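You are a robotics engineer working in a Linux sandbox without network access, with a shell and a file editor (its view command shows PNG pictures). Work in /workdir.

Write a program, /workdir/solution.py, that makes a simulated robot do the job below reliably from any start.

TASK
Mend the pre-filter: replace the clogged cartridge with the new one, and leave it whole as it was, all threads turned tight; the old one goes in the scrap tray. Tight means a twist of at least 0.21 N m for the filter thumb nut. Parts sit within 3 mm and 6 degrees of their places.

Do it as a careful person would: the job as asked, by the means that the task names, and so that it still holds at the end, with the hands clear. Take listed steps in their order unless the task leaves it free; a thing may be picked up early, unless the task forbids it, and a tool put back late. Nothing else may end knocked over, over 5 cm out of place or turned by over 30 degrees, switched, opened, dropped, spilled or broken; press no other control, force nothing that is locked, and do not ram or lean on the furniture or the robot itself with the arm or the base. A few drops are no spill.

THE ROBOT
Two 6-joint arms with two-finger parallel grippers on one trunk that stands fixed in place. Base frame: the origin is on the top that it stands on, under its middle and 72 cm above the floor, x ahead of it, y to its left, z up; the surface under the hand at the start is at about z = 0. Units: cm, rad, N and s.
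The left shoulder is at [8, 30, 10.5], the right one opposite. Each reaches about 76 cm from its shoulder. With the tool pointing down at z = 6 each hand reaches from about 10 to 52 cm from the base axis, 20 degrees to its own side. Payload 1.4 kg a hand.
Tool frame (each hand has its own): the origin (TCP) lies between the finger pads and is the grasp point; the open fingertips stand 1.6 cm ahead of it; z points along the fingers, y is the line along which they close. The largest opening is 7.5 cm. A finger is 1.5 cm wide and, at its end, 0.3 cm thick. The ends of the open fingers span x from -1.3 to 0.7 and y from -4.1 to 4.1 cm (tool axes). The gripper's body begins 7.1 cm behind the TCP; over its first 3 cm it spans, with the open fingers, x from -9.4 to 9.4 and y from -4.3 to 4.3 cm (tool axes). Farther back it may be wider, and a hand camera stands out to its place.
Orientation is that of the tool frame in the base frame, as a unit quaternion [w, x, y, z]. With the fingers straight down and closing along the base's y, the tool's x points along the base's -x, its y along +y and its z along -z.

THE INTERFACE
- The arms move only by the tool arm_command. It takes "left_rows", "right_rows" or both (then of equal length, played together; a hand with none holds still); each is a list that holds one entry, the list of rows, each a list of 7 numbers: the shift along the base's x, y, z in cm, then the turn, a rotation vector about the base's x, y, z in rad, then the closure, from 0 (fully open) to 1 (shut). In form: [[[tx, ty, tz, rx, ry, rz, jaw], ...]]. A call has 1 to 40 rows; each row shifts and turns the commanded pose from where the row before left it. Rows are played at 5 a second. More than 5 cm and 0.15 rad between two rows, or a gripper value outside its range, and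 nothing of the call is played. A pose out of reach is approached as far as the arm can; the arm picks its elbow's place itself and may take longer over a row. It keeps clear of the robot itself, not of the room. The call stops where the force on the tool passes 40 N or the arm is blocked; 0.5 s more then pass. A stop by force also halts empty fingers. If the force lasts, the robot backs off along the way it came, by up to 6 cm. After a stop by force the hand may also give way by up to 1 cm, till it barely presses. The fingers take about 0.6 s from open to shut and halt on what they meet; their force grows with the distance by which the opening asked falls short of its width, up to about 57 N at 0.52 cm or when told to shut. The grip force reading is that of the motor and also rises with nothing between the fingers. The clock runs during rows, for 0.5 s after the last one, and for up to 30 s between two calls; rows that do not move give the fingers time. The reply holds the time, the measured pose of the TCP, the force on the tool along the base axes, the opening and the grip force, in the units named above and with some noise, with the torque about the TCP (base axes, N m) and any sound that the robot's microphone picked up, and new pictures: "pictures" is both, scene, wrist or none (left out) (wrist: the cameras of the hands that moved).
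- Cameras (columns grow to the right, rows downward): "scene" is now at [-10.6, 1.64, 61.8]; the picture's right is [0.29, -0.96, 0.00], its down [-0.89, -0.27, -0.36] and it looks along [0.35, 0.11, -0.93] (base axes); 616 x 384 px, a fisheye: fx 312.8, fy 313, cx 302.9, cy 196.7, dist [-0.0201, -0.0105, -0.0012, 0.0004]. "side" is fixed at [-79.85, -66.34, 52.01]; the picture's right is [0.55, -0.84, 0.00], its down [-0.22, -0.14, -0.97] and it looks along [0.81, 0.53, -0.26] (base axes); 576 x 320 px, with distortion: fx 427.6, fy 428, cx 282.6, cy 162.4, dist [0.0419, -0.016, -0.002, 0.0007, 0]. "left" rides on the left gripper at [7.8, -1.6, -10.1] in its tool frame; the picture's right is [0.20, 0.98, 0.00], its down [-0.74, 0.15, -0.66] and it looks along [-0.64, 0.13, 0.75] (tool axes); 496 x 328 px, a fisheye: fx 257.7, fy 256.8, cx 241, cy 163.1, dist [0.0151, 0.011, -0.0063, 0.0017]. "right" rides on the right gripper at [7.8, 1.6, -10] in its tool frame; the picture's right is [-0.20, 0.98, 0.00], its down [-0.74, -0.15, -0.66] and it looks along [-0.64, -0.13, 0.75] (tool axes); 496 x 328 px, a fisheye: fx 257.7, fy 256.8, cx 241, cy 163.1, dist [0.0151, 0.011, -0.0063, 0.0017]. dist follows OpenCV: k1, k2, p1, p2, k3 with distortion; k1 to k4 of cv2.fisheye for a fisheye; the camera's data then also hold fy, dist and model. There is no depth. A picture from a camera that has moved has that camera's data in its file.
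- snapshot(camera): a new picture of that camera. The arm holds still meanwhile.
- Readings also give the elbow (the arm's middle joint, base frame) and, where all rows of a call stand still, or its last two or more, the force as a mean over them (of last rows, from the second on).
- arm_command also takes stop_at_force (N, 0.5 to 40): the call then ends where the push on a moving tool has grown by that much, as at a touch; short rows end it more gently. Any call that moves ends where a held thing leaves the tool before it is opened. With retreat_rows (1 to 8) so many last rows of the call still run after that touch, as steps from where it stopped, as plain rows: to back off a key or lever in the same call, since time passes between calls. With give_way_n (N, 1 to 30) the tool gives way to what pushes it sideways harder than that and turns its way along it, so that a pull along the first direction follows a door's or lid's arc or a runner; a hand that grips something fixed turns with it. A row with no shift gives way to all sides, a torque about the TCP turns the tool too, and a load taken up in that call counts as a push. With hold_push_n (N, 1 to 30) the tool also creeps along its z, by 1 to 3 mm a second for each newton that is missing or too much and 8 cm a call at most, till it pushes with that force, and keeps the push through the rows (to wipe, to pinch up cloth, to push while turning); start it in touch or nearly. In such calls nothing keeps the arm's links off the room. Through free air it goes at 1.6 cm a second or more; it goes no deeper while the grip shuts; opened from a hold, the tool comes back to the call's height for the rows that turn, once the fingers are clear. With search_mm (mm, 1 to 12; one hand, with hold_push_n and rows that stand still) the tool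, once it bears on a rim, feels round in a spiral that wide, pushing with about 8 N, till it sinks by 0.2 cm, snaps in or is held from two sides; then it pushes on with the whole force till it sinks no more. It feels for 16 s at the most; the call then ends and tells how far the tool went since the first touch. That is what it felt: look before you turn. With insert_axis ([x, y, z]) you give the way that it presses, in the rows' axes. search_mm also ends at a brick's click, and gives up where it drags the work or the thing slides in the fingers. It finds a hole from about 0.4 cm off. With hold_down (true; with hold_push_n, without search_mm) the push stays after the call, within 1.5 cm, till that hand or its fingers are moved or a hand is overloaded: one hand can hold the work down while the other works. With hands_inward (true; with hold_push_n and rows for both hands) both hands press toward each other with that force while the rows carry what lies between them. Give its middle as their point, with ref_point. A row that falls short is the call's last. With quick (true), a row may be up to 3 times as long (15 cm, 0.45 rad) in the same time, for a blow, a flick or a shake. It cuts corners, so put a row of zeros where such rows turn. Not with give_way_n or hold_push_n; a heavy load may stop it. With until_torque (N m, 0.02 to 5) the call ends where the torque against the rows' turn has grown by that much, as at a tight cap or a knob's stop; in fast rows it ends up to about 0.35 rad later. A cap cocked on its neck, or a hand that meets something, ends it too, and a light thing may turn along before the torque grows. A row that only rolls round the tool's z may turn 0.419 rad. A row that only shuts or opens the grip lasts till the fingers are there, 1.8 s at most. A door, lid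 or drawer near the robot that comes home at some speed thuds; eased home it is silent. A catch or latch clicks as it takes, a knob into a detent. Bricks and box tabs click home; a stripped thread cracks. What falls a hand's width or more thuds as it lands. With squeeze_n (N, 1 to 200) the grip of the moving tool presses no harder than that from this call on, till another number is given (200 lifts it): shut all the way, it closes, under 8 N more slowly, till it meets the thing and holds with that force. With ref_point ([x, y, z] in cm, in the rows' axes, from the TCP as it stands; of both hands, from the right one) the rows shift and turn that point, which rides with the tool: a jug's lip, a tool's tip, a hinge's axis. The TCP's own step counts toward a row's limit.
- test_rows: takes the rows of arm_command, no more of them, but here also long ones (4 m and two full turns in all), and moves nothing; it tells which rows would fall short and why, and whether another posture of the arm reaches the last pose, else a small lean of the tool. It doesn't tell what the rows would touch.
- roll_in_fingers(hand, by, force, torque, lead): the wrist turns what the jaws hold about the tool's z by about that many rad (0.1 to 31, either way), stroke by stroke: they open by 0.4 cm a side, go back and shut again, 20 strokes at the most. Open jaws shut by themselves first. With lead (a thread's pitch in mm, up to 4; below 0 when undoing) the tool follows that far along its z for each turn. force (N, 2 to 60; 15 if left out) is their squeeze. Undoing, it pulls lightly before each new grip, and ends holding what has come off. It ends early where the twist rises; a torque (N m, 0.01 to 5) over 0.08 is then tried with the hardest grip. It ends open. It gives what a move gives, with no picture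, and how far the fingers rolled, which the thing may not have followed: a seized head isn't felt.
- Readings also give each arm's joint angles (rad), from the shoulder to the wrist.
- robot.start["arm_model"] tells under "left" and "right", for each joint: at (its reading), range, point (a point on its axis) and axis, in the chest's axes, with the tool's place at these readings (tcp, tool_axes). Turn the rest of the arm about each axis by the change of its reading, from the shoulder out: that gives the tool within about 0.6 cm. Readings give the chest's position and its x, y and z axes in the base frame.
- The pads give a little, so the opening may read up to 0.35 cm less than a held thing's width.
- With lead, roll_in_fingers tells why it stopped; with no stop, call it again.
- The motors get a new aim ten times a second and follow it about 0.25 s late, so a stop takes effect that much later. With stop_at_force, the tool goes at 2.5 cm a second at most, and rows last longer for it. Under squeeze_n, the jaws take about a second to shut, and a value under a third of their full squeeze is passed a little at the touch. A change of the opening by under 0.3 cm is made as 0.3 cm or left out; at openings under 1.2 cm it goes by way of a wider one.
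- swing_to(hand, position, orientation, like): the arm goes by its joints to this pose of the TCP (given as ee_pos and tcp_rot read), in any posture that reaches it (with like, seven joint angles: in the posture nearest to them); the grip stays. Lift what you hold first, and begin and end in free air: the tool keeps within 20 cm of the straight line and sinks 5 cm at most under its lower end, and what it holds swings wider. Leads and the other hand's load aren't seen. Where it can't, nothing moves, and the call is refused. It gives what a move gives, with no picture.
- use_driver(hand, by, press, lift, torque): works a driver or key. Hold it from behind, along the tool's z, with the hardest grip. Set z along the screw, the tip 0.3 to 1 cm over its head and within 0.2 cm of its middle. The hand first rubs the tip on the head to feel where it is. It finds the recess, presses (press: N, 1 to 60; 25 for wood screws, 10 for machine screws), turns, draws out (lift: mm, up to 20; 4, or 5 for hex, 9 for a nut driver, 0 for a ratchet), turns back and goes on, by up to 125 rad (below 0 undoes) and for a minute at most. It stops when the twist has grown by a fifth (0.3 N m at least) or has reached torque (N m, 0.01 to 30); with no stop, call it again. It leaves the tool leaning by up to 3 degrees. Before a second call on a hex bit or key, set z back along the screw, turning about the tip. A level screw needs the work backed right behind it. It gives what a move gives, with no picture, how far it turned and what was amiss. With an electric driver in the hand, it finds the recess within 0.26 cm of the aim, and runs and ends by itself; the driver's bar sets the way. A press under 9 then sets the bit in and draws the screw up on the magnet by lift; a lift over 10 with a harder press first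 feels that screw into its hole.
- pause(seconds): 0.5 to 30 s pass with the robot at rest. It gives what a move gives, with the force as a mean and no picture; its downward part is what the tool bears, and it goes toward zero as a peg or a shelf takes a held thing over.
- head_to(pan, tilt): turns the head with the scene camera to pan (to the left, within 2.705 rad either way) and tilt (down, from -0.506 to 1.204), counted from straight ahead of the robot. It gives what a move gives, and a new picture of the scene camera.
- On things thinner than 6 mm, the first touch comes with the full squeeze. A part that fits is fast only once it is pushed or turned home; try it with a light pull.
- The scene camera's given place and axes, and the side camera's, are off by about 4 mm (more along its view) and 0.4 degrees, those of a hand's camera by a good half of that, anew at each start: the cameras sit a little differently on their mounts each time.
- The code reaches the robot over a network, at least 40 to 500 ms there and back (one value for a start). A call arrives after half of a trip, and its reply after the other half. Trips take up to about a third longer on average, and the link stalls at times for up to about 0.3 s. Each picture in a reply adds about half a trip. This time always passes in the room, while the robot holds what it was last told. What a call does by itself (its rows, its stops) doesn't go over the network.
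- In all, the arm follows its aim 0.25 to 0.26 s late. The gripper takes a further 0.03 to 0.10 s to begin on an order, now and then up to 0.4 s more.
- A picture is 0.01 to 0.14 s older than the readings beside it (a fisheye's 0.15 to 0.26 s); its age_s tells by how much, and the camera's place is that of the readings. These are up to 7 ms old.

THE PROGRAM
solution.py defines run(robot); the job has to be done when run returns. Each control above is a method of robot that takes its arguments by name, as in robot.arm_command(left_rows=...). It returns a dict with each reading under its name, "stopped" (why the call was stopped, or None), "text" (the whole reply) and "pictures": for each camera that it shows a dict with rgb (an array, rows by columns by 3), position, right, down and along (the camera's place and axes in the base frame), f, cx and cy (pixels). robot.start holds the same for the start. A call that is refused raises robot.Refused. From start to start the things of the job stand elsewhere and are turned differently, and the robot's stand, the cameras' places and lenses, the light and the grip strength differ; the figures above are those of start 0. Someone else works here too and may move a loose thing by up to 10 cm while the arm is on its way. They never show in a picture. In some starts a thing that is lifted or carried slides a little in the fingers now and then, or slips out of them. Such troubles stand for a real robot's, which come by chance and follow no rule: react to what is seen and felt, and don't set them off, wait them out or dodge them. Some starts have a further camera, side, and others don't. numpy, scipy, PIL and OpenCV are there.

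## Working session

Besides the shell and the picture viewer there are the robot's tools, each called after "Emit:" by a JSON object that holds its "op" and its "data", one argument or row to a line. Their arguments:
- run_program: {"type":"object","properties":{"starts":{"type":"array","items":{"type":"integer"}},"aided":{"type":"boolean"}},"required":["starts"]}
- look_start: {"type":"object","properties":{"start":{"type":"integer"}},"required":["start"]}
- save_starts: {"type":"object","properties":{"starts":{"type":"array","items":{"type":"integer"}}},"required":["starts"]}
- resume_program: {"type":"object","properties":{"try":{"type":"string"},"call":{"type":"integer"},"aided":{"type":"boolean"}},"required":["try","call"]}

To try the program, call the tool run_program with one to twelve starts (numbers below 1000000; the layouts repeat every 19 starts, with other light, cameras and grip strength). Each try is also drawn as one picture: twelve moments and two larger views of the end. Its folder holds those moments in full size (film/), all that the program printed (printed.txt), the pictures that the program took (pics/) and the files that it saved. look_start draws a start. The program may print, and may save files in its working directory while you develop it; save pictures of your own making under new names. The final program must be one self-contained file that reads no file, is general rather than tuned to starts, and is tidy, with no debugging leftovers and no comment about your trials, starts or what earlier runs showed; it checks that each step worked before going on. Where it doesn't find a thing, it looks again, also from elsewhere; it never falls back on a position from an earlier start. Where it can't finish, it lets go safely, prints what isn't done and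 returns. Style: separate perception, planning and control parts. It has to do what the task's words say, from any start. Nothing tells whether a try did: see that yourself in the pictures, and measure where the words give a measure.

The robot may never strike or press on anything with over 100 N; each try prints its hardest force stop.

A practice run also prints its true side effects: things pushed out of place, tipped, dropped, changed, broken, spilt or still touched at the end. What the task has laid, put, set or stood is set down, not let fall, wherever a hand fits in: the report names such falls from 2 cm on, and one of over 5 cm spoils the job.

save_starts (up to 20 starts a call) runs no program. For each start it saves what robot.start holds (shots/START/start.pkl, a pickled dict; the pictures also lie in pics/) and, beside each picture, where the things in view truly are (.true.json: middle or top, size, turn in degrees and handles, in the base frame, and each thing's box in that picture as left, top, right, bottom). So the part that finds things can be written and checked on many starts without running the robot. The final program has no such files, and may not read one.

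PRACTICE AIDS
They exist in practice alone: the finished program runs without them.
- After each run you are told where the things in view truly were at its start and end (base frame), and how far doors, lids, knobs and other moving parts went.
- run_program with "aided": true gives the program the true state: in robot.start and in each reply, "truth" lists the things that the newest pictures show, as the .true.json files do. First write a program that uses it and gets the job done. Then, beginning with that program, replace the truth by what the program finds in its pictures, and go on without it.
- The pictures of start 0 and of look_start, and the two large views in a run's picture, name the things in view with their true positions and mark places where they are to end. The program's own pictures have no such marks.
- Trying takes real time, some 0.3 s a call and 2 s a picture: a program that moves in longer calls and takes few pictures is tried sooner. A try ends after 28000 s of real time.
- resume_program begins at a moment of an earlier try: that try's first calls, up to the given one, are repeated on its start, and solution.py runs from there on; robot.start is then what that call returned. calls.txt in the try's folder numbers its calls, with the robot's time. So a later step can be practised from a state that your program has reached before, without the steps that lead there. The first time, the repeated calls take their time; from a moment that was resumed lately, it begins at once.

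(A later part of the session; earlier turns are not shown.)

```bash
cd /workdir; cat src/30_map.py src/35_see.py src/40_model.py
```

```text
# =============================================================================
# Perception: the table, from the head camera
# =============================================================================

def tint(rgb):
    return rgb[..., 2] / (rgb[..., 0] + 1e-3)


def is_wood(rgb):
    logs = np.log(np.maximum(rgb, 1e-3))
    return ((np.abs(logs[..., 2] - logs[..., 0]) < 0.27)
            & (np.abs(logs[..., 1] - logs[..., 0]) < 0.13) & (rgb[..., 0] > 0.4))


def is_tray_blue(rgb):
    return ((tint(rgb) > 2.1) & (rgb[..., 2] > 0.7)
            & (np.abs(rgb[..., 1] - 0.57 * rgb[..., 2]) < 0.1 * rgb[..., 2]))


def best_of(fits):
    return max(filter(None, fits), key=lambda fit: fit.support * fit.count, default=None)


def best_fit(picture, shape, guess, radius, spread, blockers=(), turns=(0.0,), accept=None):
    """The best match of a standing shape within `radius` of a guess."""
    step = spacing(picture.pose.at - guess.outer(max(piece.top for piece in shape) * UP))
    shifts, starts = grid(radius, 0.8 * step), []
    for turn in turns:
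        pose = guess.nudged(np.r_[np.zeros(5), turn])
        merit = picture.scan(shape, pose, shifts, blockers)
        for _ in range(3):
            best = merit.argmax()
            starts.append((merit[best], pose.moved(shifts[best])))
            merit[norm(shifts - shifts[best], axis=1) < 4 * step] = 0
    starts.sort(key=lambda start: -start[0])
    fits = [picture.fit(shape, pose, spread, blockers, reach=4) for _, pose in starts[:4]]
    fits = [fit for fit in fits if accept is None or accept(fit.pose)]
    return max(fits, key=lambda fit: fit.support * min(1, fit.count / 40),
               default=Fit(guess, np.zeros((6, 6)), 0.0, 0))


class TableMap:
    """Which cells of the table are bare wood, and what stands on the others."""

    CELL = 0.5
    CORNER = np.array([-15.0, -70.0, 0.0])
    STEEPEST = 1.4             # a large thing is taken to rise so fast from its edge
    SPREAD = np.array([0.5, 0.5, 0.2, 0.004, 0.004, 0.15])

    def __init__(self):
        index = np.stack(np.meshgrid(np.arange(140), np.arange(280), [0], indexing="ij"), -1)
        self.cells = self.CORNER + self.CELL * index[:, :, 0]
        self.wood, self.blue = np.zeros((2, *self.cells.shape[:2]), bool)
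        self.rise = np.zeros(self.wood.shape)
        self.tone = None
        self.picture = None

    def add(self, data, limbs):
        """Take in a picture; limbs are (point, radius) balls that hide the table."""
        if self.tone is None:
            front = grid(14, 1) * (1, 2.5, 1) + (17, 0, 0)
            self.tone = Picture(data, camera_reading(data)).colour(front)
        picture = Picture(data, camera_reading(data), self.tone)
        for point, radius in limbs:
            size = picture.focal[0] * radius / norm(point - picture.pose.at)
            cv2.circle(picture.clear, picture.project(point).astype(int), int(size), 0, -1)
        pixels = picture.project(self.cells)
        colours = picture.read(cv2.GaussianBlur(picture.rgb, (0, 0), 1.0), pixels)
        self.wood = is_wood(colours) | (self.wood & ~picture.shows(pixels))
        self.blue |= is_tray_blue(colours)
        self.rise = self.STEEPEST * self.CELL * ndimage.distance_transform_edt(~self.wood)
        self.picture = picture

    def read(self, layer, points):
        index = np.round((points - self.CORNER) / self.CELL).astype(int)[..., :2]
        index = np.clip(index, 0, np.array(layer.shape) - 1)
        return layer[index[..., 0], index[..., 1]]

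    def clearance(self, points):
        """Distance to the nearest cell that is not bare wood."""
        taken = ndimage.binary_opening(~self.wood, np.ones((2, 2)))
        return self.read(ndimage.distance_transform_edt(~taken) * self.CELL, points)

    def wood_near(self, point, radius):
        return self.cells[self.wood & (norm((self.cells - point) * FLAT, axis=-1) < radius)]

    def _islands(self):
        """Middles of the things that have mostly wood around them."""
        taken = ndimage.gaussian_filter((~self.wood).astype(float), 3 / self.CELL)
        peaks = (taken == ndimage.maximum_filter(taken, 9)) & (taken > 0.4)
        return [point for point in self.cells[peaks] if self._stands_free(point)]

    def _stands_free(self, point, share=0.35):
        return self.read(self.wood, point + ring(10)).mean() > share

    def _find(self, shape, radius, turns, probe, tints, taken=()):
        def accept(pose):
            colour = self.picture.colour(pose.outer(probe))
            return (colour is not None and tints[0] < tint(colour) < tints[1]
                    and self._stands_free(pose.at)
                    and all(norm(pose.at - point) > 9 for point in taken))

        fits = [best_fit(self.picture, shape, Pose(point), radius, self.SPREAD,
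                         turns=turns, accept=accept) for point in self._islands()]
        return best_of(fit for fit in fits if fit.support > 0.45 and fit.count > 9)

    def find_filter(self, stack):
        return self._find(filter_shape(stack), 7, np.arange(12) * np.pi / 12,
                          ring(2.3) + NUT.seat * UP, COVER.tint)

    def find_scrap_tray(self, taken):
        return self._find((SCRAP_TRAY,), 4, np.arange(8) * np.pi / 16,
                          grid(4, 1), (0.9, 2.1), taken)

    def find_blue_tray(self, base):
        """The middle of the largest blue patch off the filter and the trunk, or None."""
        eye, cover = self.picture.pose.at, base + COVER_MIDDLE * UP
        behind_cover = eye + (cover - eye) * eye[2] / (eye[2] - cover[2])
        blue = (self.blue & (self.cells[..., 0] > 5) & (norm(self.cells - base, axis=-1) > 8)
                & (norm(self.cells - behind_cover, axis=-1) > 5.5))
        share = ndimage.uniform_filter(blue.astype(float), int(BLUE_TRAY_WIDTH / self.CELL))
        for index in np.argsort(-share, axis=None)[:np.count_nonzero(share > 0.2)]:
            point = self.cells.reshape(-1, 3)[index]
            if self._stands_free(point, 0.5):
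                return self.cells[blue & (norm(self.cells - point, axis=-1) < 8)].mean(0)
        return None

# =============================================================================
# Perception: the things, from the hand camera
# =============================================================================
# Each function searches within `radius` of a guess and gives None if it fails.

NEAR, FAR = 2.5, 12.0
STANDING = np.array([0.5, 0.5, 0.12, 0.005, 0.005, 0.1])
ANY_WAY = np.array([1.0, 1.0, 1.0, 0.04, 0.04, 0.15])


def half_turn(radius):
    """Turns to try for an oblong: only a thing that was moved may have turned."""
    return np.arange(12) * np.pi / 12 if radius > 2 * NEAR else (0.0,)


def see_landmark(picture, stack, guess, radius):
    """Fit of the whole filter about its cover, for a camera whose pose is unsure."""
    shape = tuple(piece.raised(-COVER_MIDDLE) for piece in filter_shape(stack))
    top = best_fit(picture, shape[1:], guess.moved(COVER_MIDDLE * UP), radius, ANY_WAY)
    fit = best_of(picture.fit(shape, top.pose.nudged(np.r_[np.zeros(5), turn]), ANY_WAY, reach=7)
                  for turn in half_turn(radius))
    return fit if fit.support > 0.6 and fit.count > 60 else None


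def see_filter(picture, stack, guess, radius, blockers=()):
    fit = best_fit(picture, filter_shape(stack), guess, radius, STANDING, blockers,
                   half_turn(radius))
    if fit.support > 0.55 and fit.count > 40:
        return upright(fit.pose.outer(ROD_TOP * UP) * FLAT, fit.pose.yaw)
    return None


def see_part(picture, part, guess, radius, unsure=0.15):
    """A standing part, whose height is known to within `unsure`."""
    def accept(pose):
        colour = picture.colour(pose.outer(part.top_ring))
        return colour is not None and part.tint[0] < tint(colour) < part.tint[1]

    spread = np.array([0.5, 0.5, unsure if radius <= NEAR else 0.5, 0.01, 0.01, 0.0])
    fit = best_fit(picture, part.shape, guess, radius, spread, accept=accept)
    return Pose(fit.pose.at) if fit.support > part.clarity and fit.count > 15 else None


def see_scrap_tray(picture, guess, radius, blockers=()):
    spread = np.array([1.0, 1.0, 0.8, 0.02, 0.02, 0.15])
    fit = best_fit(picture, (SCRAP_TRAY,), guess, radius, spread, blockers, half_turn(radius)[:6])
    return upright(fit.pose.at, fit.pose.yaw) if fit.support > 0.45 and fit.count > 30 else None


def see_held(picture, part, guess, unsure):
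    """A part in the fingers; its frame has its y along the line of the grip."""
    fit = picture.fit(part.shape, guess, np.array([0.3, 0.08, unsure, 0.01, 0.02, 0.0]))
    return fit.pose if fit.support > (1.0 if part.rim else 0.6) * part.clarity else None

# =============================================================================
# Perception: where the arm truly is
# =============================================================================

JOINTS = [0, 1, 3, 4, 5, 6]    # the third of the seven readings is no joint
BACKLASH = np.array([2.8, 0.6, 0.6, 1.7, 2.0, 3.5]) * 1e-3


class Sighting(NamedTuple):
    """An upright landmark as the hand camera saw it."""
    angles: np.ndarray
    pose: Pose                 # in the camera's frame
    weight: np.ndarray         # of its place and its lean
    height: float              # its true height


class ArmModel:
    """Kinematics as read, and as corrected by the hand camera.

    The corrections are a shift and a turn of the arm's foot, an offset for each
    later joint, and the camera's place on the hand.
    """

    SPREAD = np.array([1.0] * 3 + [0.003, 0.008, 0.025] + [0.04] * 5)
    MOUNT_SPREAD = np.array([0.25] * 3 + [0.004] * 3)
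    VIEW_NOISE = np.array([0.04] * 3 + [0.002] * 2)

    def __init__(self, start, side):
        model, chest = start["arm_model"][side], np.array(start["chest position"])
        self.side = side
        self.rest = np.array(model["at"])[JOINTS]
        self.limits = np.array(model["range"])[JOINTS]
        self.pivots = np.array(model["point"])[JOINTS] + chest
        self.hinges = unit(np.array(model["axis"])[JOINTS])
        self.tool = Pose(np.array(model["tcp"]) + chest,
                         Rotation.from_matrix(np.array(model["tool_axes"]).T).as_matrix())
        self.foot = self.pivots[0] * FLAT
        self.drawn_mount = tool_reading(start, side).inverse().then(
            camera_reading(start["pictures"][side]))
        self.mount, self.mount_support = self.drawn_mount, 0.0
        self.errors = np.zeros(11)

    def chain(self, angles):
        """The tool's pose, and each joint's place and axis, as they read."""
        link, places, axes = Pose(np.zeros(3)), [], []
        for pivot, hinge, angle in zip(self.pivots, self.hinges, angles - self.rest):
            places.append(link.outer(pivot))
            axes.append(link.axes @ hinge)
            turn = rot(hinge * angle)
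            link = link.then(Pose(pivot - turn @ pivot, turn))
        return link.then(self.tool), np.array(places), np.array(axes)

    def as_read(self, angles):
        return self.chain(angles)[0]

    def _corrections(self):
        turn = rot(self.errors[3:6])
        return (Pose(self.foot - turn @ self.foot + self.errors[:3], turn),
                np.r_[0, self.errors[6:]])

    def pose(self, angles):
        """The tool's true pose."""
        footing, offsets = self._corrections()
        return footing.then(self.as_read(angles + offsets))

    def solve(self, pose, near):
        """Joint angles for a true pose, and their margin to the joints' stops."""
        footing, offsets = self._corrections()
        goal, angles = footing.inverse().then(pose), near + offsets
        for _ in range(60):
            tool, places, axes = self.chain(angles)
            miss = np.r_[goal.at - tool.at, 20 * rotvec(goal.axes @ tool.axes.T)]
            if norm(miss) < 1e-3:
                break
            slope = np.vstack([np.cross(axes, tool.at - places).T, 20 * axes.T])
            step = np.linalg.solve(slope.T @ slope + 0.5 * np.eye(6), slope.T @ miss)
            angles = angles + step * min(1, 0.4 / np.abs(step).max())
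        angles = angles - offsets
        margin = np.minimum(angles - self.limits[:, 0], self.limits[:, 1] - angles).min()
        return angles, min(margin, 1 - 20 * norm(miss))

    def angles_of(self, reply):
        """Joint readings, refined by the finer reading of the tool's pose."""
        angles = np.array(reply[self.side + "_joint angles"])[JOINTS]
        tool, places, axes = self.chain(angles)
        read = tool_reading(reply, self.side)
        slope = np.vstack([np.cross(axes, tool.at - places).T / 0.006,
                           axes.T / 0.0009, np.eye(6) / 0.0006])
        miss = np.r_[(read.at - tool.at) / 0.006,
                     rotvec(read.axes @ tool.axes.T) / 0.0009, np.zeros(6)]
        return angles + np.linalg.lstsq(slope, miss, rcond=None)[0]

    def limbs(self, angles):
        """Balls, as (point, radius), that cover the arm and its hand."""
        tool, places, _ = self.chain(angles)
        balls = [(a + share * (b - a), 5.0) for a, b in zip(places, places[1:])
                 for share in np.linspace(0, 1, 2 + int(norm(b - a) / 3))]
        hand = [((5, 0, -10), 7.0), ((-4, 0, -9), 7.5), ((0, 0, -3), 6.5)]
        return balls + [(tool.outer(point), radius) for point, radius in hand]

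    def bearing(self, point):
        return np.arctan2(*(point - self.foot)[1::-1])

    def range(self, point):
        return norm((point - self.foot)[..., :2], axis=-1)

    def fit_mount(self, data, opening, wood):
        """Take the camera's place on the hand from the fingertips in its picture."""
        drawn = self.drawn_mount
        picture = Picture(data, Pose(np.zeros(3), drawn.axes), wood)
        fit = picture.fit((Fingers(opening, drawn.at),), Pose(np.zeros(3)),
                          self.MOUNT_SPREAD, reach=12)
        if fit.support > self.mount_support:
            self.mount = Pose(drawn.at).then(fit.pose.inverse()).then(picture.pose)
            self.mount_support = fit.support

    def sighting(self, angles, picture, fit, height):
        turn = np.kron(np.eye(2), fit.pose.axes)[:5, :5]
        scatter = np.linalg.inv(fit.information + 1e-2 * np.eye(6))[:5, :5]
        scatter = turn @ scatter @ turn.T + np.diag(self.VIEW_NOISE ** 2)
        return Sighting(angles, picture.pose.inverse().then(fit.pose),
                        np.linalg.inv(scatter), height)

    def calibrate(self, sightings, landmark, spread):
        """Fit the corrections to sightings of one landmark; gives its place and the misfit."""
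        prior = np.diag(1 / np.r_[self.SPREAD, spread, spread] ** 2)
        shift = np.zeros(2)
        for _ in range(6):
            footing, offsets = self._corrections()
            normal, pull, misses = prior.copy(), -prior @ np.r_[self.errors, shift], []
            for seen in sightings:
                tool, places, axes = self.chain(seen.angles + offsets)
                pose = footing.then(tool).then(self.mount).then(seen.pose)
                miss = np.r_[np.r_[landmark[:2] + shift, seen.height] - pose.at,
                             np.cross(pose.axes[:, 2], UP)[:2]]
                axes = np.vstack([np.eye(3), axes[1:] @ footing.axes.T])
                places = footing.outer(np.vstack([[self.foot] * 3, places[1:]]))
                slope = np.zeros((5, 13))
                slope[:3, :3] = np.eye(3)
                slope[:3, 3:11] = np.cross(axes, pose.at - places).T
                slope[3:, 3:11] = axes.T[:2]
                slope[:2, 11:] = -np.eye(2)
                weight = seen.weight / np.sqrt(1 + miss @ seen.weight @ miss / 25)
                normal += slope.T @ weight @ slope
                pull += slope.T @ weight @ miss
                misses.append(norm(miss[:3]))
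            step = np.linalg.solve(normal, pull)
            self.errors, shift = self.errors + step[:11], shift + step[11:]
        return landmark + np.r_[shift, 0], np.mean(misses)
```

```bash
cd /workdir; cat src/50_plan.py src/60_arm.py
```

```text
# =============================================================================
# Planning
# =============================================================================

SAFE_HEIGHT = 15.0             # nothing that the arm passes over is taller
NEAREST_VIEW = 16.0            # nearer to its foot the arm cannot hold the hand high
PARKED = 1.2                   # bearing of an idle arm, away from the other one
JOINT_MARGIN = 0.05
TURNS = (0.0, 0.45, -0.45, 0.8, -0.8, 1.2, -1.2, 1.6, -1.6)
PITCHES = (0.0, 0.1, 0.2, 0.25, 0.35, 0.45, 0.55, 0.65, 0.75)

# Views of the filter that set the joints' errors apart: height, turn, pitch, aside.
CALIBRATION_VIEWS = (
    (20.0, 0.0, 0.25, (-1, 0)), (19.0, 0.7, 0.2, (-1, -3)), (18.5, -0.7, 0.2, (-1, 3)),
    (17.5, 0.0, 0.45, (0, 0)), (17.0, 0.0, 0.1, (-3, -4.5)), (17.0, 0.8, 0.0, (-3, -2)),
    (17.0, 1.6, 0.0, (-2.5, 0)), (17.0, 0.0, 0.1, (-3, 4.5)), (17.0, -0.8, 0.0, (-3, 2)),
    (17.0, -1.6, 0.0, (-2.5, 0)), (16.8, 0.0, 0.0, (-4, 0)))


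def choose_arm(arms, base, trays):
    """The arm that has the filter nearest, if the trays are within its reach."""
    def cost(arm):
        farthest = max(arm.model.range(tray) for tray in trays)
        return arm.model.range(base) + 2 * max(0.0, farthest - 62)
    return min(arms, key=cost)


def eased(count):
    """Shares of a way, one for each row, that end gently."""
    return np.r_[np.arange(1, count), count - 0.35, count - 0.1, count] / count


def straight(start, goal, step=2.5, turn=0.12):
    length = norm(goal.at - start.at)
    count = int(max(1, np.ceil(length / step),
                    np.ceil(norm(rotvec(goal.axes @ start.axes.T)) / turn)))
    shares = eased(count) if length / count > 0.6 else np.arange(1, count + 1) / count
    return [start.toward(goal, share) for share in shares]


def arc(model, start, goal):
    """A way round the arm's foot, along which the hand keeps facing outward."""
    def polar(pose):
        bearing, yaw = model.bearing(pose.at), tool_yaw(pose.axes)
        place = np.array([bearing, model.range(pose.at), pose.at[2], wrap(yaw - bearing)])
        return place, Pose(np.zeros(3), rot(-yaw * UP) @ pose.axes)

    (first, first_lean), (last, last_lean) = polar(start), polar(goal)
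    swing, stretch, rise, roll = np.abs(last - first)
    length = np.hypot(swing * max(first[1], last[1]), np.hypot(stretch, rise))
    angle = max(swing, roll, abs(last[0] + last[3] - first[0] - first[3]))
    angle += norm(rotvec(last_lean.axes @ first_lean.axes.T))
    way = []
    for share in eased(int(max(1, np.ceil(length / 3.2), np.ceil(angle / 0.12)))):
        bearing, reach, height, turn = first + share * (last - first)
        way.append(Pose(model.foot + reach * heading(bearing) + height * UP,
                        rot((bearing + turn) * UP) @ first_lean.toward(last_lean, share).axes))
    return way


def within_reach(model, pose, near, most=0.6):
    """The pose, leaning outward as far as the joints need; and its angles."""
    hinge = np.cross(heading(model.bearing(pose.at)), UP)
    for lean in np.arange(0, most + 0.01, 0.04):
        leaning = Pose(pose.at, rot(lean * hinge) @ pose.axes)
        angles, margin = model.solve(leaning, near)
        if margin > JOINT_MARGIN:
            break
    return leaning, angles


def seed_angles(model, point):
    """Joint angles from which the inverse kinematics finds the usual posture."""
    return np.r_[model.rest[0] + model.hinges[0, 2] * model.bearing(point), model.rest[1:]]


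def reachable(model, poses):
    return all(model.solve(pose, seed_angles(model, pose.at))[1] > JOINT_MARGIN
               for pose in poses)


def raised_to(model, pose, height):
    raised = pose.moved(max(0.0, height - pose.at[2]) * UP)
    return within_reach(model, raised, seed_angles(model, pose.at))[0]


def route(model, start, goal, height):
    """Up, round at that height or more, and down."""
    first, last = raised_to(model, start, height), raised_to(model, goal, height)
    way = straight(start, first) if first.at[2] > start.at[2] + 0.3 else []
    near = seed_angles(model, start.at)
    for pose in arc(model, way[-1] if way else start, last):
        pose, near = within_reach(model, pose, near)
        way.append(pose)
    return way + straight(last, goal)


def roll(point, first, last, rise=0.0):
    """A quick turn of the upright tool about a point, from one yaw to another."""
    shares = np.cumsum(np.r_[0.4, np.ones(int(abs(last - first) / 0.38)), 0.5, 0.1])
    return [Pose(point + share * rise * UP, tool_axes(first + share * (last - first)))
            for share in shares / shares[-1]]


def vantage(model, point, height, turn, pitch, aside):
    """A tool pose at that height, aimed at a point that lies `aside` of its axis, or None."""
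    bearing = model.bearing(point)
    for lean in np.arange(pitch, 0.9, 0.05):
        axes = rot(lean * np.cross(heading(bearing), UP)) @ tool_axes(bearing + turn)
        aim = point - axes[:, :2] @ aside
        at = aim + axes[:, 2] * (height - aim[2]) / axes[2, 2]
        pose = Pose(at + max(0.0, NEAREST_VIEW - model.range(at)) * heading(bearing), axes)
        if reachable(model, [pose]):
            x, y, z = pose.inner(point * FLAT + min(point[2], BLOCK.top) * UP) - model.mount.at
            return pose if -x > 0.2 * z and abs(y) < 0.7 * z else None
    return None


def lookouts(model, point):
    """Points to aim at in search of a thing that has left its place."""
    axes = rot(model.bearing(point) * UP)
    return [point * FLAT + axes @ offset
            for offset in ((0, 0, 0), (-6, 0, 0), (0, 8, 0), (0, -8, 0), (7, 0, 0))]


def parking(model, bearing):
    return Pose(model.foot + 22 * heading(bearing) + 20 * UP, tool_axes(bearing, 0.35))


def choose_spot(model, table, part, base, taken):
    """Bare table for a part, handy for the arm and clear of the other things."""
    bearings, reaches = np.meshgrid(np.arange(-2.0, 2.0, 0.04), np.arange(20.0, 38.0))
    bearings, reaches = bearings.ravel(), reaches.ravel()
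    spots = model.foot + reaches[:, None] * heading(bearings)
    room = table.clearance(spots) - part.opening / 2 - 1.5
    room = np.minimum(room, norm((spots - base) * FLAT, axis=1) - 14.5)
    for other, pose in taken.items():
        gap = 10.0 if max(part.height, other.height) > 3 else 8.0
        room = np.minimum(room, norm((spots - pose.at) * FLAT, axis=1) - gap)
    beyond = table.clearance(spots + 7 * heading(bearings))
    cost = (0.4 * np.abs(bearings - model.bearing(base)) + ((reaches - 26) / 8) ** 2
            + 0.25 * np.maximum(2 - room, 0) + 10 * np.maximum(-room, 0)
            + 0.3 * np.maximum(4 - beyond, 0))
    if room[cost.argmin()] < -1.5:
        raise Trouble(f"there is no room on the table for the {part.name}")
    return spots[cost.argmin()]


def crowding(table, things, pose, opening):
    """How far the hand at a pose reaches into the room of (drum, place) things and the map."""
    fingers = [Fingers(opening, np.zeros(3)).corners(FINGER_TIP + FINGER_ROOT, side)
               for side in (-1, 1)]
    body, hand = pose.outer(HAND_UNDERSIDE), pose.outer(np.vstack([HAND_UNDERSIDE, *fingers]))
    gaps = [body[:, 2] - table.read(table.rise, body)]
    for drum, place in things:
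        gaps.append(np.maximum(norm((hand - place) * FLAT, axis=1) - drum.radius,
                               hand[:, 2] - drum.top))
    return max(0.0, 2.0 - np.concatenate(gaps).min())


def legs(rise, stride):
    """Heights on the way up or down by `rise`, at most `stride` apart."""
    return np.linspace(0, rise, 1 + int(np.ceil(abs(rise) / stride)))[1:]


def next_probe(misses, yaw):
    """Where a hole most likely is, off the aim, after it was missed at these offsets."""
    places, play = grid(0.6, 0.03), 0.09
    local = places @ rot(yaw * UP) / (0.16, 0.12, 1)
    odds = (1 + (local ** 2).sum(1) / 6) ** -4
    for miss in misses:
        odds *= 1 - 0.85 * np.exp(-(norm(places - miss * FLAT, axis=1) / play) ** 4)
    caught = norm(places[:, None] - places, axis=-1) < play + 0.01
    return places[(caught @ odds).argmax()]

# =============================================================================
# Control: one arm
# =============================================================================

class Slipped(Trouble):
    """The held part has left the fingers."""


class Arm:
    """Moves a soft arm to true poses, leading each joint by its friction."""

    FRICTION = np.array([6, 10, 16, 11, 8, 7]) * 1e-3
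    WRIST_LAG = np.array([0, 0, 0, 0.09, 0.09, 0.09])
    ROW_TIME = 0.2

    def __init__(self, robot, side):
        self.robot, self.side = robot, side
        self.model = ArmModel(robot.start, side)
        self.reply = robot.start
        self.read = self.model.angles_of(robot.start)
        self.planned = self.read           # where the last move was to end
        self.command = self.model.as_read(self.read)
        self.friction = self.FRICTION.copy()
        self.play, self.lead, self.bias = np.zeros((3, 6))
        self.jaw = 0.0
        self.load = None       # width of what the fingers hold
        self.wood = None       # the table's colour in the hand camera
        self.data = None       # its latest picture
        self.stopped = None
        self.heard = ""

    @property
    def angles(self):
        return self.read - self.play

    @property
    def pose(self):
        return self.model.pose(self.angles)

    @property
    def goal(self):
        return self.model.pose(self.planned)

    @property
    def width(self):
        return self.reply[self.side + "_grip_width"]

    @property
    def twist(self):
        return self.reply[self.side + "_ft_torque"][2]

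    @property
    def push(self):
        return self.reply[self.side + "_contact_force"][2]

    def _take(self, reply, way=()):
        """Keep the readings, and track where each joint lies in its backlash."""
        read = self.model.angles_of(reply)
        play = np.clip(self.play + read - self.read, -BACKLASH, BACKLASH)
        if len(way) > 2:
            driven = self.play
            for step in np.diff(way, axis=0):
                driven = np.clip(driven + step, -BACKLASH, BACKLASH)
            play = np.where(np.ptp(way, axis=0) > 0.008, driven, play)
        self.reply, self.read, self.play = reply, read, play
        self.heard += "".join(line for line in reply["text"].splitlines()
                              if line.startswith("heard"))

    def _rows(self, aims, longest=(4.8, 0.145)):
        """Rows that lead from the last command through (pose as read, jaw) aims."""
        rows, last = [], self.command
        for pose, jaw in aims:
            shift, turn = pose.at - last.at, rotvec(pose.axes @ last.axes.T)
            count = int(max(1, np.ceil(norm(shift) / longest[0]),
                            np.ceil(norm(turn) / longest[1])))
            rows += [np.r_[shift / count, turn / count, jaw].tolist()] * count
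            last = pose
        return rows

    def _send(self, aims, way=(), **options):
        rows = self._rows(aims, (14, 0.44)) if options.get("quick") else self._rows(aims)
        for first in range(0, len(rows), 40):
            reply = self.robot.arm_command(
                **{self.side + "_rows": [rows[first:first + 40]]}, **options)
            short = "as far as the arm can" in reply["text"]
            if reply["stopped"] or short:
                break
        self.command, self.jaw = aims[-1]
        self.planned = way[-1] if len(way) else self.planned
        self.stopped = reply["stopped"]
        self._take(reply, () if self.stopped or short else way)
        if self.stopped or short:
            self.resync()
        if self.load and self.width < self.load - 0.6:
            self.load = None
            raise Slipped("the part slipped out of the fingers")
        if short:
            raise Trouble("the arm cannot get there")
        if self.stopped and "until_torque" not in options:
            raise Trouble(f"the arm was stopped: {self.stopped}")

    def resync(self):
        """Make the command what the arm reads, so that it is known again."""
        self.command, self.lead = self.model.as_read(self.read), np.zeros(6)
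        x, y, z, w = Rotation.from_matrix(self.command.axes).as_quat().tolist()
        try:
            self._take(self.robot.swing_to(hand=self.side, position=self.command.at.tolist(),
                                           orientation=[w, x, y, z]))
        except self.robot.Refused:
            pass
        self.planned = self.angles

    def _joint_way(self, poses):
        way = [self.planned]
        for pose in poses:
            way.append(self.model.solve(pose, way[-1])[0])
        return np.array(way)

    def _aims(self, way, jaw):
        """Aims that make the joints follow a way, ahead by friction and lag."""
        aims = []
        speeds = np.vstack([way[2:] - way[:-2], np.zeros(6)]) / (2 * self.ROW_TIME)
        for step, angles, speed in zip(np.diff(way, axis=0), way[1:], speeds):
            self.lead = np.clip(self.lead + step / 0.0015, -1, 1)
            ahead = self.bias + self.lead * (self.friction + BACKLASH) + speed * self.WRIST_LAG
            aims.append((self.model.as_read(angles + ahead), jaw))
        return aims

    def follow(self, poses, opening=None, free=True):
        """Go through true poses, one a row; in free air the joints' errors are learnt."""
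        way = self._joint_way(poses)
        self._send(self._aims(way, self.jaw if opening is None else self._jaw(opening)), way)
        if free:
            error = (np.abs(way[-1] - way[0]) > 0.01) * np.clip(way[-1] - self.angles, -0.01, 0.01)
            self.bias = self.bias + 0.25 * error
            self.friction = np.clip(self.friction + 0.1 * error * self.lead,
                                    0.3 * self.FRICTION, 2.5 * self.FRICTION)

    def move(self, goal, step=2.5, **options):
        self.follow(straight(self.goal, goal, step), **options)

    def route(self, goal, height=None):
        """A way to a pose that keeps to a height, or to the present one."""
        return route(self.model, self.goal, goal, height or self.goal.at[2])

    def feel(self, start, rise, stride):
        """Go up or down from a pose in short legs; whether something held the tool back."""
        lag = (start.at[2] - self.pose.at[2]) * np.sign(rise)
        for leg in legs(rise, stride):
            goal = start.moved(leg * UP)
            self.move(goal, step=max(0.2, stride / 4), free=False)
            before, lag = lag, (goal.at[2] - self.pose.at[2]) * np.sign(rise)
            if lag > min(max(before, 0.1) + 0.2, 0.8):
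                return True
        return False

    def peck(self, top, depth):
        """Go up to a pose and then down by `depth`, each joint always from the same side."""
        up = straight(self.goal, self.goal.moved((top.at[2] - self.goal.at[2]) * UP), 0.5)
        way = self._joint_way([*up, top, *straight(top, top.moved(-depth * UP), 0.3)])
        rising, falling = np.split(way, [len(up) + 1])
        wound = falling[0] - np.where(falling[-1] < falling[0] - 0.002, -0.012, 0.012)
        way = np.vstack([rising, wound, wound, falling[0], falling])
        self._send(self._aims(way, self.jaw), way)

    def allows(self, poses):
        """Whether the arm can follow these poses and keep clear of the robot."""
        way = self._joint_way(poses)[1:]
        way = way[np.unique(np.linspace(0, len(way) - 1, 38).round().astype(int))]
        rows = self._rows([(self.model.as_read(angles), 0.0) for angles in way], (99, 9))
        try:
            reply = self.robot.test_rows(**{self.side + "_rows": [rows]})
        except self.robot.Refused:
            return False
        return "would fall short" not in reply["text"]

    def settle(self, goal, tolerance=0.06, tries=5, upright=0.3):
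        """Creep up to a nearby pose, joint by joint; height counts by `upright`."""
        share, last = np.full(6, 0.8), np.zeros(6)
        for _ in range(tries):
            if norm((goal.at - self.pose.at) * (1, 1, upright)) < tolerance:
                break
            error = self.model.solve(goal, self.angles)[0] - self.angles
            moving = np.abs(error) > 0.0012
            self.lead = np.sign(error) * moving
            share, last = np.where(moving & (self.lead == last), share + 0.15, 0.8), self.lead
            ahead = np.where(moving, error + self.lead * (share * self.friction + BACKLASH),
                             self.play)
            self._send([(self.model.as_read(self.angles + self.bias + ahead), self.jaw)])
            self.planned = self.angles

    def relax(self):
        """Stop pressing on whatever the tool touches."""
        self.lead = np.zeros(6)
        self._send([(self.model.as_read(self.read + self.bias), self.jaw)])
        self.planned = self.angles

    @staticmethod
    def _jaw(opening):
        return float(np.clip(1 - opening / 7.5, 0, 1))

    def open(self, opening):
        self.load = None
        self._send([(self.command, self._jaw(opening))] * 2)

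    def shut(self, force):
        self._send([(self.command, 1.0)] * 2, squeeze_n=force)

    def stroke(self, back, forth, opening, force=None, **options):
        """Open and follow the poses `back`, then shut and follow the poses `forth`, quickly."""
        way, jaw = self._joint_way(back), self._jaw(opening)
        self._send([(self.command, jaw)] + self._aims(way, jaw), way, quick=True)
        if forth:
            self._send([(self.command, 1.0)], squeeze_n=force)
            way = self._joint_way(forth)
            self._send(self._aims(way, 1.0), way, quick=True, **options)

    def shoot(self):
        self._send([(self.command, self.jaw)], pictures="wrist")
        self.data = self.reply["pictures"][self.side]
        return self.data

    def picture(self, data, between_fingers=False):
        """A hand picture, less what the fingers hide (of things between them, or beyond)."""
        tool = self.pose
        picture = Picture(data, tool.then(self.model.mount), self.wood)
        fingers = Fingers(self.width, np.zeros(3))
        corners = (FINGER_TIP[2:] + FINGER_ROOT if between_fingers
                   else FINGER_TIP + FINGER_ROOT + FINGER_BACK)
        for side in (-1, 1):
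            picture.hide(tool.outer(fingers.corners(corners, side)), 1 if between_fingers else 2)
        picture.hide(tool.outer(HAND_BODY))
        return picture
```

```bash
cd /workdir; cat src/70_job.py
```

```text
# =============================================================================
# The job
# =============================================================================

class Stop(NamedTuple):
    """Where a part is taken or left: the place of its underside, and the lift that frees it."""
    at: np.ndarray
    lift: float


class Job:
    ATTEMPTS = 4
    HEAD_TILT = 1.2
    HOVER = 0.7                # a part waits so far over its gate, and is pressed as far on
    TIGHT = 0.30               # N m beyond the wrist's friction; 0.21 is asked for

    def __init__(self, robot):
        self.robot = robot
        self.arms = [Arm(robot, side) for side in ("left", "right")]
        self.arm = self.model = None
        self.table = TableMap()
        self.base = self.scrap_tray = None
        self.stack = [OLD, SEAL, BARREL, COVER, NUT, CAP]
        self.loose = {}        # poses of the parts that stand on the table
        self.held = None
        self.grasp = None      # pose of the held part in the tool's frame
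        self.undone = 0.0      # angle by which the thumb nut is undone

    def steps(self):
        yield "find the filter and the trays", self.survey
        yield "calibrate the arm", self.calibrate
        yield "take off the cap", partial(self.stow, CAP)
        yield "undo the thumb nut", self.unscrew
        for part in (LOOSE_NUT, COVER, BARREL, SEAL):
            yield f"take off the {part.name}", partial(self.stow, part)
        yield "put the clogged cartridge in the scrap tray", self.discard
        for part in (NEW, SEAL, BARREL, COVER, LOOSE_NUT):
            yield f"put on the {part.name}", partial(self.mount, part)
        yield "tighten the thumb nut", self.screw_down
        yield "put on the cap", partial(self.mount, CAP)
        yield "check the filter", self.check

    def attempt(self, step):
        """Do a step; after a failure, free the hand and try it again."""
        for count in range(1, self.ATTEMPTS + 1):
            try:
                if count > 1:
                    self.recover()
                return step()
            except (Trouble, self.robot.Refused):
                if count == self.ATTEMPTS:
                    raise

    # ---- looking ------------------------------------------------------------

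    @property
    def safe_height(self):
        return SAFE_HEIGHT + max(FINGER_REACH, self.held.grip if self.held else 0)

    @property
    def held_pose(self):
        return self.arm.pose.then(self.grasp)

    @property
    def blockers(self):
        return [((replace(self.held.drum, solid=True),), self.held_pose)] if self.held else []

    def map_table(self, reply):
        limbs = [ball for arm in self.arms for ball in arm.model.limbs(arm.angles)]
        self.table.add(reply["pictures"]["scene"], limbs)

    def head_views(self):
        """Add pictures to the map, with the arms at different bearings; yields these."""
        self.map_table(self.robot.snapshot(camera="scene"))
        yield None
        for arm in self.arms:
            arm.resync()
        for outward, pan in ((0.0, 0.0), (PARKED, 0.0), (-0.8, 0.4), (PARKED, -0.4)):
            for arm in self.arms:
                self.park(arm, outward)
            self.map_table(self.robot.head_to(pan=pan, tilt=self.HEAD_TILT))
            yield outward

    def survey(self):
        """Find the things with the head camera; the arms move until they hide none."""
        base = blue_tray = scrap_tray = None
        robot_feet = [np.zeros(3)] + [arm.model.foot for arm in self.arms]
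        for outward in self.head_views():
            base = best_of([base, self.table.find_filter(self.stack)])
            taken = robot_feet + ([base.pose.at] if base else [])
            scrap_tray = best_of([scrap_tray, self.table.find_scrap_tray(taken)])
            blue_tray = base and self.table.find_blue_tray(base.pose.at)
            if blue_tray is not None and scrap_tray and outward == PARKED:
                break
        else:
            raise Trouble("the filter and its two trays are not all in sight")
        self.base, self.scrap_tray = (upright(fit.pose.at * FLAT, fit.pose.yaw)
                                      for fit in (base, scrap_tray))
        self.loose[NEW] = Pose(blue_tray + BLUE_FLOOR * UP)
        self.arm = choose_arm(self.arms, self.base.at, (blue_tray, self.scrap_tray.at))
        self.model = self.arm.model

    def roomiest(self, poses, point, opening):
        """Tool poses for work at a point, those that keep clear of other things first."""
        things = [(drum, self.base.at) for drum in FILTER_BULK]
        things += [(part.drum, pose.at) for part, pose in self.loose.items()]
        things = [thing for thing in things if norm((thing[1] - point) * FLAT) > 2]
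        return sorted(filter(None, poses),
                      key=lambda pose: int(crowding(self.table, things, pose, opening) / 0.7))

    def look(self, point, height, pitch=0.0, aside=(-1.0, 0.0), turns=TURNS):
        """A picture of a point, or None if the arm cannot get a view of it."""
        views = [vantage(self.model, point, height, turn, pitch, aside) for turn in turns]
        for pose in self.roomiest(views, point, self.arm.width):
            way = self.arm.route(pose, self.safe_height)
            if self.arm.allows(way):
                self.arm.follow(way)
                return self.arm.picture(self.shoot())
        return None

    def shoot(self):
        data = self.arm.shoot()
        if self.arm.wood is None:
            self.arm.wood = 1.0
            self.arm.wood = self.arm.picture(data).colour(self.table.wood_near(self.base.at, 25))
        return data

    def search(self, name, guess, view, see):
        """Measure a thing from its own view; if it has been moved, look round for it."""
        for _ in range(4):
            picture = view(guess.at)
            pose = picture and see(picture, guess=guess, radius=NEAR)
            if pose:
                return pose
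            pose = picture and see(picture, guess=guess, radius=FAR)
            for point in lookouts(self.model, guess.at):
                if pose:
                    break
                picture = self.look(point, self.safe_height + 3)
                pose = picture and see(picture, guess=guess, radius=FAR)
            if not pose:
                break
            guess = pose.moved((guess.at[2] - pose.at[2]) * UP)
        raise Trouble(f"the {name} was not found")

    def calibrate(self):
        """Correct the arm's model from views of the filter."""
        def see(picture, guess, radius):
            fit = see_landmark(picture, self.stack, guess, radius + 2)
            return fit and upright(fit.pose.at * FLAT, fit.pose.yaw)

        def view(point):
            return self.look(point + COVER_MIDDLE * UP, 20.5, 0.2)

        landmark, sightings = self.base.at, []
        self.base = self.search("filter", self.base, view, see)
        if norm(self.base.at - landmark) > 4:
            landmark = self.base.at
        for height, turn, pitch, aside in CALIBRATION_VIEWS:
            if not self.look(self.base.at + COVER_MIDDLE * UP, height, pitch, aside, [turn]):
                continue
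            self.model.fit_mount(self.arm.data, self.arm.width, self.arm.wood)
            picture = self.arm.picture(self.arm.data)
            fit = see_landmark(picture, self.stack, self.base, NEAR)
            if fit:
                sightings.append(self.model.sighting(self.arm.angles, picture, fit, COVER_MIDDLE))
                place, misfit = self.model.calibrate(sightings, landmark, 0.5)
                self.base = upright(place, fit.pose.yaw)
        if len(sightings) < 5 or misfit > 0.22:
            raise Trouble("the views of the filter do not agree")

    def view_filter(self, point):
        aside = (-2.0, self.held.drum.radius + 3.0 if self.held else 0.0)
        return self.look(point + COVER_MIDDLE * UP, self.safe_height, aside=aside)

    def locate_filter(self):
        """Measure the filter anew; unless it has moved, the earlier measures still count."""
        def see(picture, **where):
            return see_filter(picture, self.stack, blockers=self.blockers, **where)

        seen = self.search("filter", self.base, self.view_filter, see)
        self.base = self.base.toward(seen, 0.4 if norm(seen.at - self.base.at) < 0.45 else 1.0)

    def locate_part(self, part):
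        height = max(10.5, part.height + 5)
        self.loose[part] = self.search(
            part.name, self.loose[part],
            lambda point: self.look(point + part.height / 2 * UP, height, aside=(0.0, 0.0)),
            partial(see_part, part=part, unsure=0.6 if part is NEW else 0.15))

    def locate_scrap_tray(self):
        self.scrap_tray = self.search(
            "scrap tray", self.scrap_tray,
            lambda point: self.look(point, self.safe_height, aside=(0.0, 0.0)),
            lambda picture, **where: see_scrap_tray(picture, blockers=self.blockers, **where))

    def measure_grasp(self, unsure):
        """Look at the held part, whose depth in the fingers is known to within `unsure`."""
        picture = self.arm.picture(self.arm.shoot(), between_fingers=self.held is not BARREL)
        pose = see_held(picture, self.held, self.held_pose, unsure)
        if pose:
            self.grasp = self.arm.pose.inverse().then(pose)

    # ---- carrying -----------------------------------------------------------

    def park(self, arm, outward=PARKED):
        bearing = outward if arm.side == "left" else -outward
        arm.follow(arm.route(parking(arm.model, bearing), SAFE_HEIGHT + FINGER_REACH))

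    def on_rod(self, part):
        return Stop(self.base.at + part.seat * UP, ROD_TOP + 0.8 - part.seat)

    def free_spot(self, part):
        self.map_table(self.robot.snapshot(camera="scene"))
        return Stop(choose_spot(self.model, self.table, part, self.base.at, self.loose), 3.0)

    def in_scrap_tray(self, farther):
        outward = heading(self.model.bearing(self.scrap_tray.at))
        return Stop(self.scrap_tray.at * FLAT + farther * outward + SCRAP_FLOOR * UP, 3.0)

    def stance(self, part, stop, pitch):
        """A yaw at which the tool can work at a stop with that pitch, or None."""
        bearing = self.model.bearing(stop.at)
        poses = [Pose(stop.at + part.grip * UP, tool_axes(bearing + turn, pitch)) for turn in TURNS]
        for low in self.roomiest(poses, stop.at, part.opening):
            high = low.moved(stop.lift * UP)
            if (reachable(self.model, (low, high)) and self.arm.allows(
                    self.arm.route(high, self.safe_height) + straight(high, low.moved(-0.5 * UP)))):
                return bearing + wrap(tool_yaw(low.axes) - bearing)
        return None

    def grip_axes(self, part, source, target):
        """The most upright grip that serves at both stops."""
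        for pitch in PITCHES[PITCHES.index(part.pitch):]:
            if self.stance(part, target, pitch) is not None:
                yaw = self.stance(part, source, pitch)
                if yaw is not None:
                    return tool_axes(yaw, pitch)
        raise Trouble(f"the arm cannot carry the {part.name} to its place")

    def holding(self, point, yaw):
        """The tool's pose that has the held part upright at a point."""
        return upright(point, yaw).then(self.grasp.inverse())

    def holding_yaw(self, stop):
        yaw = self.stance(self.held, stop, np.arccos(-self.grasp.axes[2, 2]))
        if yaw is None:
            raise Trouble(f"the arm cannot bring the {self.held.name} to its place")
        return yaw

    def reach_down(self, goal, opening):
        """From a view of a thing to the pose that takes it; whether the hand got there."""
        arm = self.arm
        arm.follow(arm.route(goal.moved(UP)), opening)
        arm.move(goal, step=0.3)
        arm.settle(goal, 0.12, tries=4, upright=1.0)
        return -0.2 < arm.pose.at[2] - goal.at[2] < 0.35

    def pick(self, part, target):
        """Take a part from the rod or the table, with a grip that suits its target."""
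        arm = self.arm
        for _ in range(3):
            if part in self.stack:
                self.locate_filter()
                source = self.on_rod(part)
            else:
                self.locate_part(part)
                source = Stop(self.loose[part].at, 3.0)
            axes = self.grip_axes(part, source, target)
            if self.reach_down(Pose(source.at + part.grip * UP, axes), part.opening):
                arm.shut(part.squeeze)
                if abs(arm.width - part.width) < 0.45:
                    return self.lift(part, source, axes)
                arm.open(part.opening)
        raise Trouble(f"the fingers missed the {part.name}")

    def lift(self, part, source, axes):
        arm, tool = self.arm, self.arm.pose
        pose = upright(source.at, tool_yaw(tool.axes))
        middle = pose.inner(tool.at)[1] * pose.axes[:, 1]
        self.held, self.grasp = part, tool.inverse().then(pose.moved(middle))
        arm.load = arm.width
        if part in self.stack:
            self.stack.remove(part)
        self.loose.pop(part, None)
        lifted = Pose(source.at + (part.grip + source.lift) * UP, axes)
        start = tool.toward(lifted, min(1.0, 2.0 / source.lift))
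        arm.follow(straight(tool, start, 0.4) + straight(start, lifted, 1.0), free=False)
        if lifted.at[2] - arm.pose.at[2] > 0.7:
            arm.move(tool, step=0.3, free=False)
            arm.open(part.opening)
            raise Trouble(f"the {part.name} is stuck")

    def release(self):
        part, pose = self.held, self.held_pose
        self.arm.relax()
        self.arm.open(part.opening)
        self.held = None
        if norm((pose.at - self.base.at) * FLAT) < 1.0:
            self.stack.append(part)
        else:
            self.loose[part] = Pose(pose.at)
        self.arm.move(raised_to(self.model, self.arm.pose, pose.at[2] + part.height + 3.5))

    def set_down(self, stop):
        arm = self.arm
        hover = self.holding(stop.at + 1.6 * UP, self.holding_yaw(stop))
        arm.follow(arm.route(hover, self.safe_height))
        if not arm.feel(hover, -3.6, 0.4):
            raise Trouble(f"nothing bears the {self.held.name}")
        self.release()

    def stow(self, part):
        if part in self.stack:
            spot = self.free_spot(part)
            self.pick(part, spot)
            self.set_down(spot)

    def discard(self):
        self.pick(OLD, self.in_scrap_tray(1.0))
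        self.locate_scrap_tray()
        self.set_down(self.in_scrap_tray(-1.5))
        self.locate_scrap_tray()
        place = self.scrap_tray.inner(self.loose[OLD].at)
        if np.abs(place[:2]).max() > SCRAP_TRAY.width / 2 - CARTRIDGE.radius:
            raise Trouble("the clogged cartridge is not in the scrap tray")

    def recover(self):
        """Free the hand: set down what it holds, or note where it has lost it."""
        arm, part = self.arm, self.held
        if arm is None:
            return
        arm.relax()
        last = self.held_pose.at if part else None
        over_rod = part and norm((last - self.base.at) * FLAT) < 1.5
        if arm.load:
            if over_rod and last[2] < ROD_TOP + 0.8:
                arm.move(arm.goal.moved((ROD_TOP + 0.8 - last[2]) * UP), step=0.5, free=False)
            self.set_down(self.free_spot(part))
            return
        arm.open(part.opening if part else max(arm.width + 2, NUT.opening))
        if part:
            self.held = None
            self.loose[part] = Pose(last * FLAT)
            if over_rod and (last[2] < ROD_TOP or self.sits_on_rod(part)):
                del self.loose[part]
                self.stack.append(part)

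    def sits_on_rod(self, part):
        picture = self.view_filter(self.base.at)
        return picture and see_part(picture, part, self.base.moved(part.seat * UP), 0.5, 0.3)

    # ---- assembling ---------------------------------------------------------

    def mount(self, part):
        self.pick(part, self.on_rod(part))
        if part is BARREL:
            self.measure_grasp(0.3)
        self.locate_filter()
        self.arm.heard = ""
        yaw = self.holding_yaw(self.on_rod(part))
        self.find_hole(yaw, self.gauge(yaw))
        self.slide_down()
        if part is CAP:
            self.press_home()
        self.base = self.base.moved(0.3 * (self.held_pose.at - self.base.at) * FLAT)
        self.release()

    @property
    def level(self):
        """Height of the held part over its gate."""
        return self.held_pose.at[2] - self.held.gate

    def waiting(self, yaw):
        """The tool's pose that has the held part just over its gate."""
        return self.holding(self.base.at + (self.held.gate + self.HOVER) * UP, yaw)

    def gauge(self, yaw):
        """Rest the held part on its gate, beside its hole; gives the hand's drift on the way."""
        arm, part = self.arm, self.held
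        over = self.holding(self.base.at + (ROD_TOP + 0.8) * UP, yaw)
        arm.follow(arm.route(over))
        if arm.feel(over, part.gate + self.HOVER - ROD_TOP - 0.8, 1.0) and self.level > 1.2:
            raise Trouble(f"something is in the way of the {part.name}")
        for side in (1, -1):
            aim = self.waiting(yaw).moved(0.35 * side * heading(yaw + np.pi / 2))
            arm.peck(aim, 2 * self.HOVER + 0.2)
            if self.level > -0.55:
                drift = (arm.pose.at - aim.at) * FLAT
                self.regauge()
                return drift
        raise Trouble(f"the {part.name} does not touch the filter")

    def regauge(self):
        """The held part rests on its gate, which tells how deep it lies in the fingers."""
        arm = self.arm
        self.grasp = arm.pose.inverse().then(self.held_pose.moved(-self.level * UP))
        arm.move(arm.goal.moved((arm.pose.at[2] + self.HOVER - arm.goal.at[2]) * UP),
                 step=0.4, free=False)
        if self.held is not BARREL:
            self.measure_grasp(0.03)

    def find_hole(self, yaw, drift):
        """Try the likeliest places in turn till the held part sinks through its gate."""
        arm, misses = self.arm, []
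        for _ in range(26):
            centred = self.waiting(yaw)
            aim = centred.moved(next_probe([miss - centred.at for miss in misses], yaw) - drift)
            arm.peck(aim, 2 * self.HOVER)
            if self.level < -0.3:
                return
            misses.append(arm.pose.at)
            drift = (drift + (arm.pose.at - aim.at) * FLAT) / 2
            if self.level > 0.25:
                self.regauge()
                misses = []
        raise Trouble(f"the {self.held.name} does not go onto the rod")

    def slide_down(self):
        """Lower the held part to its seat, easing it sideways where it catches."""
        arm, part, line = self.arm, self.held, self.arm.goal
        for count in range(10):
            rest = self.held_pose.at[2] - part.seat
            if count and rest < 0.35:
                return
            start = line.moved((arm.pose.at[2] - line.at[2]) * UP)
            if count:
                start = start.moved(0.4 * UP + 0.2 * heading(np.array(2.4 * count)))
                arm.move(start, step=0.3, free=False)
                rest += 0.4
            arm.feel(start, -rest - 0.5, 1.2)
        raise Trouble(f"the {part.name} does not reach its seat")

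    def press_home(self):
        arm, touching = self.arm, self.arm.goal
        for depth in np.arange(0.2, 1.9, 0.3):
            snapped = "snap" in arm.heard
            arm.move(touching.moved(-depth * UP), step=0.15, free=False)
            if snapped:
                return
        if "snap" not in arm.heard:
            raise Trouble("the cap did not snap on")

    # ---- the thumb nut ------------------------------------------------------

    def nut_point(self, further=0.0):
        """Where the TCP goes to turn the nut, once it is undone by that angle more."""
        rise = np.clip(self.undone + further, 0, FULL_THREAD) * THREAD_PITCH / (2 * np.pi)
        return self.base.at + (NUT.seat + rise + 1.85) * UP

    def reach_nut(self):
        """Put the open fingers round the nut; gives their yaw and its limits."""
        self.locate_filter()
        point, bearing = self.nut_point(), self.model.bearing(self.base.at)
        yaw = self.stance(NUT, Stop(point - NUT.grip * UP, 0.5), 0.0)
        if yaw is None or not self.reach_down(Pose(point, tool_axes(yaw)), NUT.opening):
            raise Trouble("the hand cannot stand upright over the thumb nut")
        limits = []
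        for sign in (-1, 1):
            ends = bearing + sign * np.arange(1.75, sign * (yaw - bearing), -0.2)
            ways = ((end, roll(point, yaw, end + sign * 0.08)) for end in ends)
            limits.append(next((end for end, way in ways if reachable(self.model, way)
                                and self.arm.allows(way)), yaw))
        if limits[1] - limits[0] < 0.8:
            raise Trouble("there is no room to turn the thumb nut")
        return yaw, *limits

    def check_nut_grip(self):
        if abs(self.arm.width - NUT.width) > 0.45:
            raise Trouble("the fingers missed the thumb nut")

    def unscrew(self):
        arm = self.arm
        yaw, low, high = self.reach_nut()
        while self.undone < 2 * FULL_THREAD:
            point, end = self.nut_point(), self.nut_point(high - low)
            arm.stroke(roll(point, yaw, low), roll(point, low, high, end[2] - point[2]),
                       NUT.opening, 15 if self.undone else 30)
            self.check_nut_grip()
            yaw, self.undone = high, self.undone + high - low
            if self.undone > 1.12 * FULL_THREAD:
                gripping = arm.goal
                fast = arm.feel(gripping, 0.9, 0.9)
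                arm.move(gripping, step=0.3, free=False)
                if not fast:
                    arm.open(NUT.opening)
                    self.stack[-1], self.undone = LOOSE_NUT, FULL_THREAD
                    return
        raise Trouble("the thumb nut does not come free")

    def screw_down(self):
        arm = self.arm
        yaw, low, high = self.reach_nut()
        middle = (low + high) / 2
        while self.undone > -FULL_THREAD:
            point, end = self.nut_point(), self.nut_point(low - high)
            arm.stroke(roll(point, yaw, high), roll(point - 0.1 * UP, high, low, end[2] - point[2]),
                       NUT.opening, 12, until_torque=0.2)
            self.check_nut_grip()
            yaw = middle + wrap(tool_yaw(arm.pose.axes) - middle)
            self.undone -= high - yaw
            if arm.stopped:
                tight, yaw = self.tighten(yaw, middle + 0.35)
                if tight:
                    arm.relax()
                    arm.open(NUT.opening)
                    self.stack[-1] = NUT
                    return
                self.undone -= 0.7
        raise Trouble("the thumb nut does not get tight")

    def tighten(self, yaw, first):
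        """Turn on in small steps till the twist is high enough; gives that and the yaw.

        The hand presses down meanwhile, so that the filter does not turn along.
        """
        arm, point = self.arm, self.nut_point()

        def twist_at(yaw, press):
            arm.follow([Pose(point - press * UP, tool_axes(yaw))] * 2, free=False)
            return arm.twist

        arm.stroke(roll(point, yaw, first), [], NUT.opening)
        arm.settle(Pose(point, tool_axes(first)), 0.08, tries=3, upright=1.0)
        yaws = first - 0.025 * np.arange(1, 32)
        friction = np.mean([twist_at(yaw, 0.0) for yaw in yaws[:5]][1:])
        arm.shut(50)
        twists = []
        for yaw in yaws[5:]:
            twists.append(twist_at(yaw, 0.45) - friction)
            if len(twists) > 2 and np.mean(twists[-3:]) > self.TIGHT:
                return True, yaw
        return False, yaw

    # ---- the end ------------------------------------------------------------

    def check(self):
        self.locate_filter()
        for part in (COVER, CAP):
            if not self.sits_on_rod(part):
                raise Trouble(f"the {part.name} is not seen in its place")

    def leave(self):
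        """Set down what the hand still holds, and take the hand away."""
        if self.arm:
            self.recover()
            self.park(self.arm)


def run(robot):
    job = Job(robot)
    steps = list(job.steps())
    for index, (name, step) in enumerate(steps):
        try:
            job.attempt(step)
        except (Trouble, robot.Refused) as trouble:
            print(f"Could not {name}: {trouble}.")
            print("Not done:", "; ".join(name for name, _ in steps[index:]))
            break
    else:
        print("The filter is whole and tight, with the new cartridge in it.")
    try:
        job.attempt(job.leave)
    except (Trouble, robot.Refused) as trouble:
        print(f"The hand could not be taken away: {trouble}.")
```

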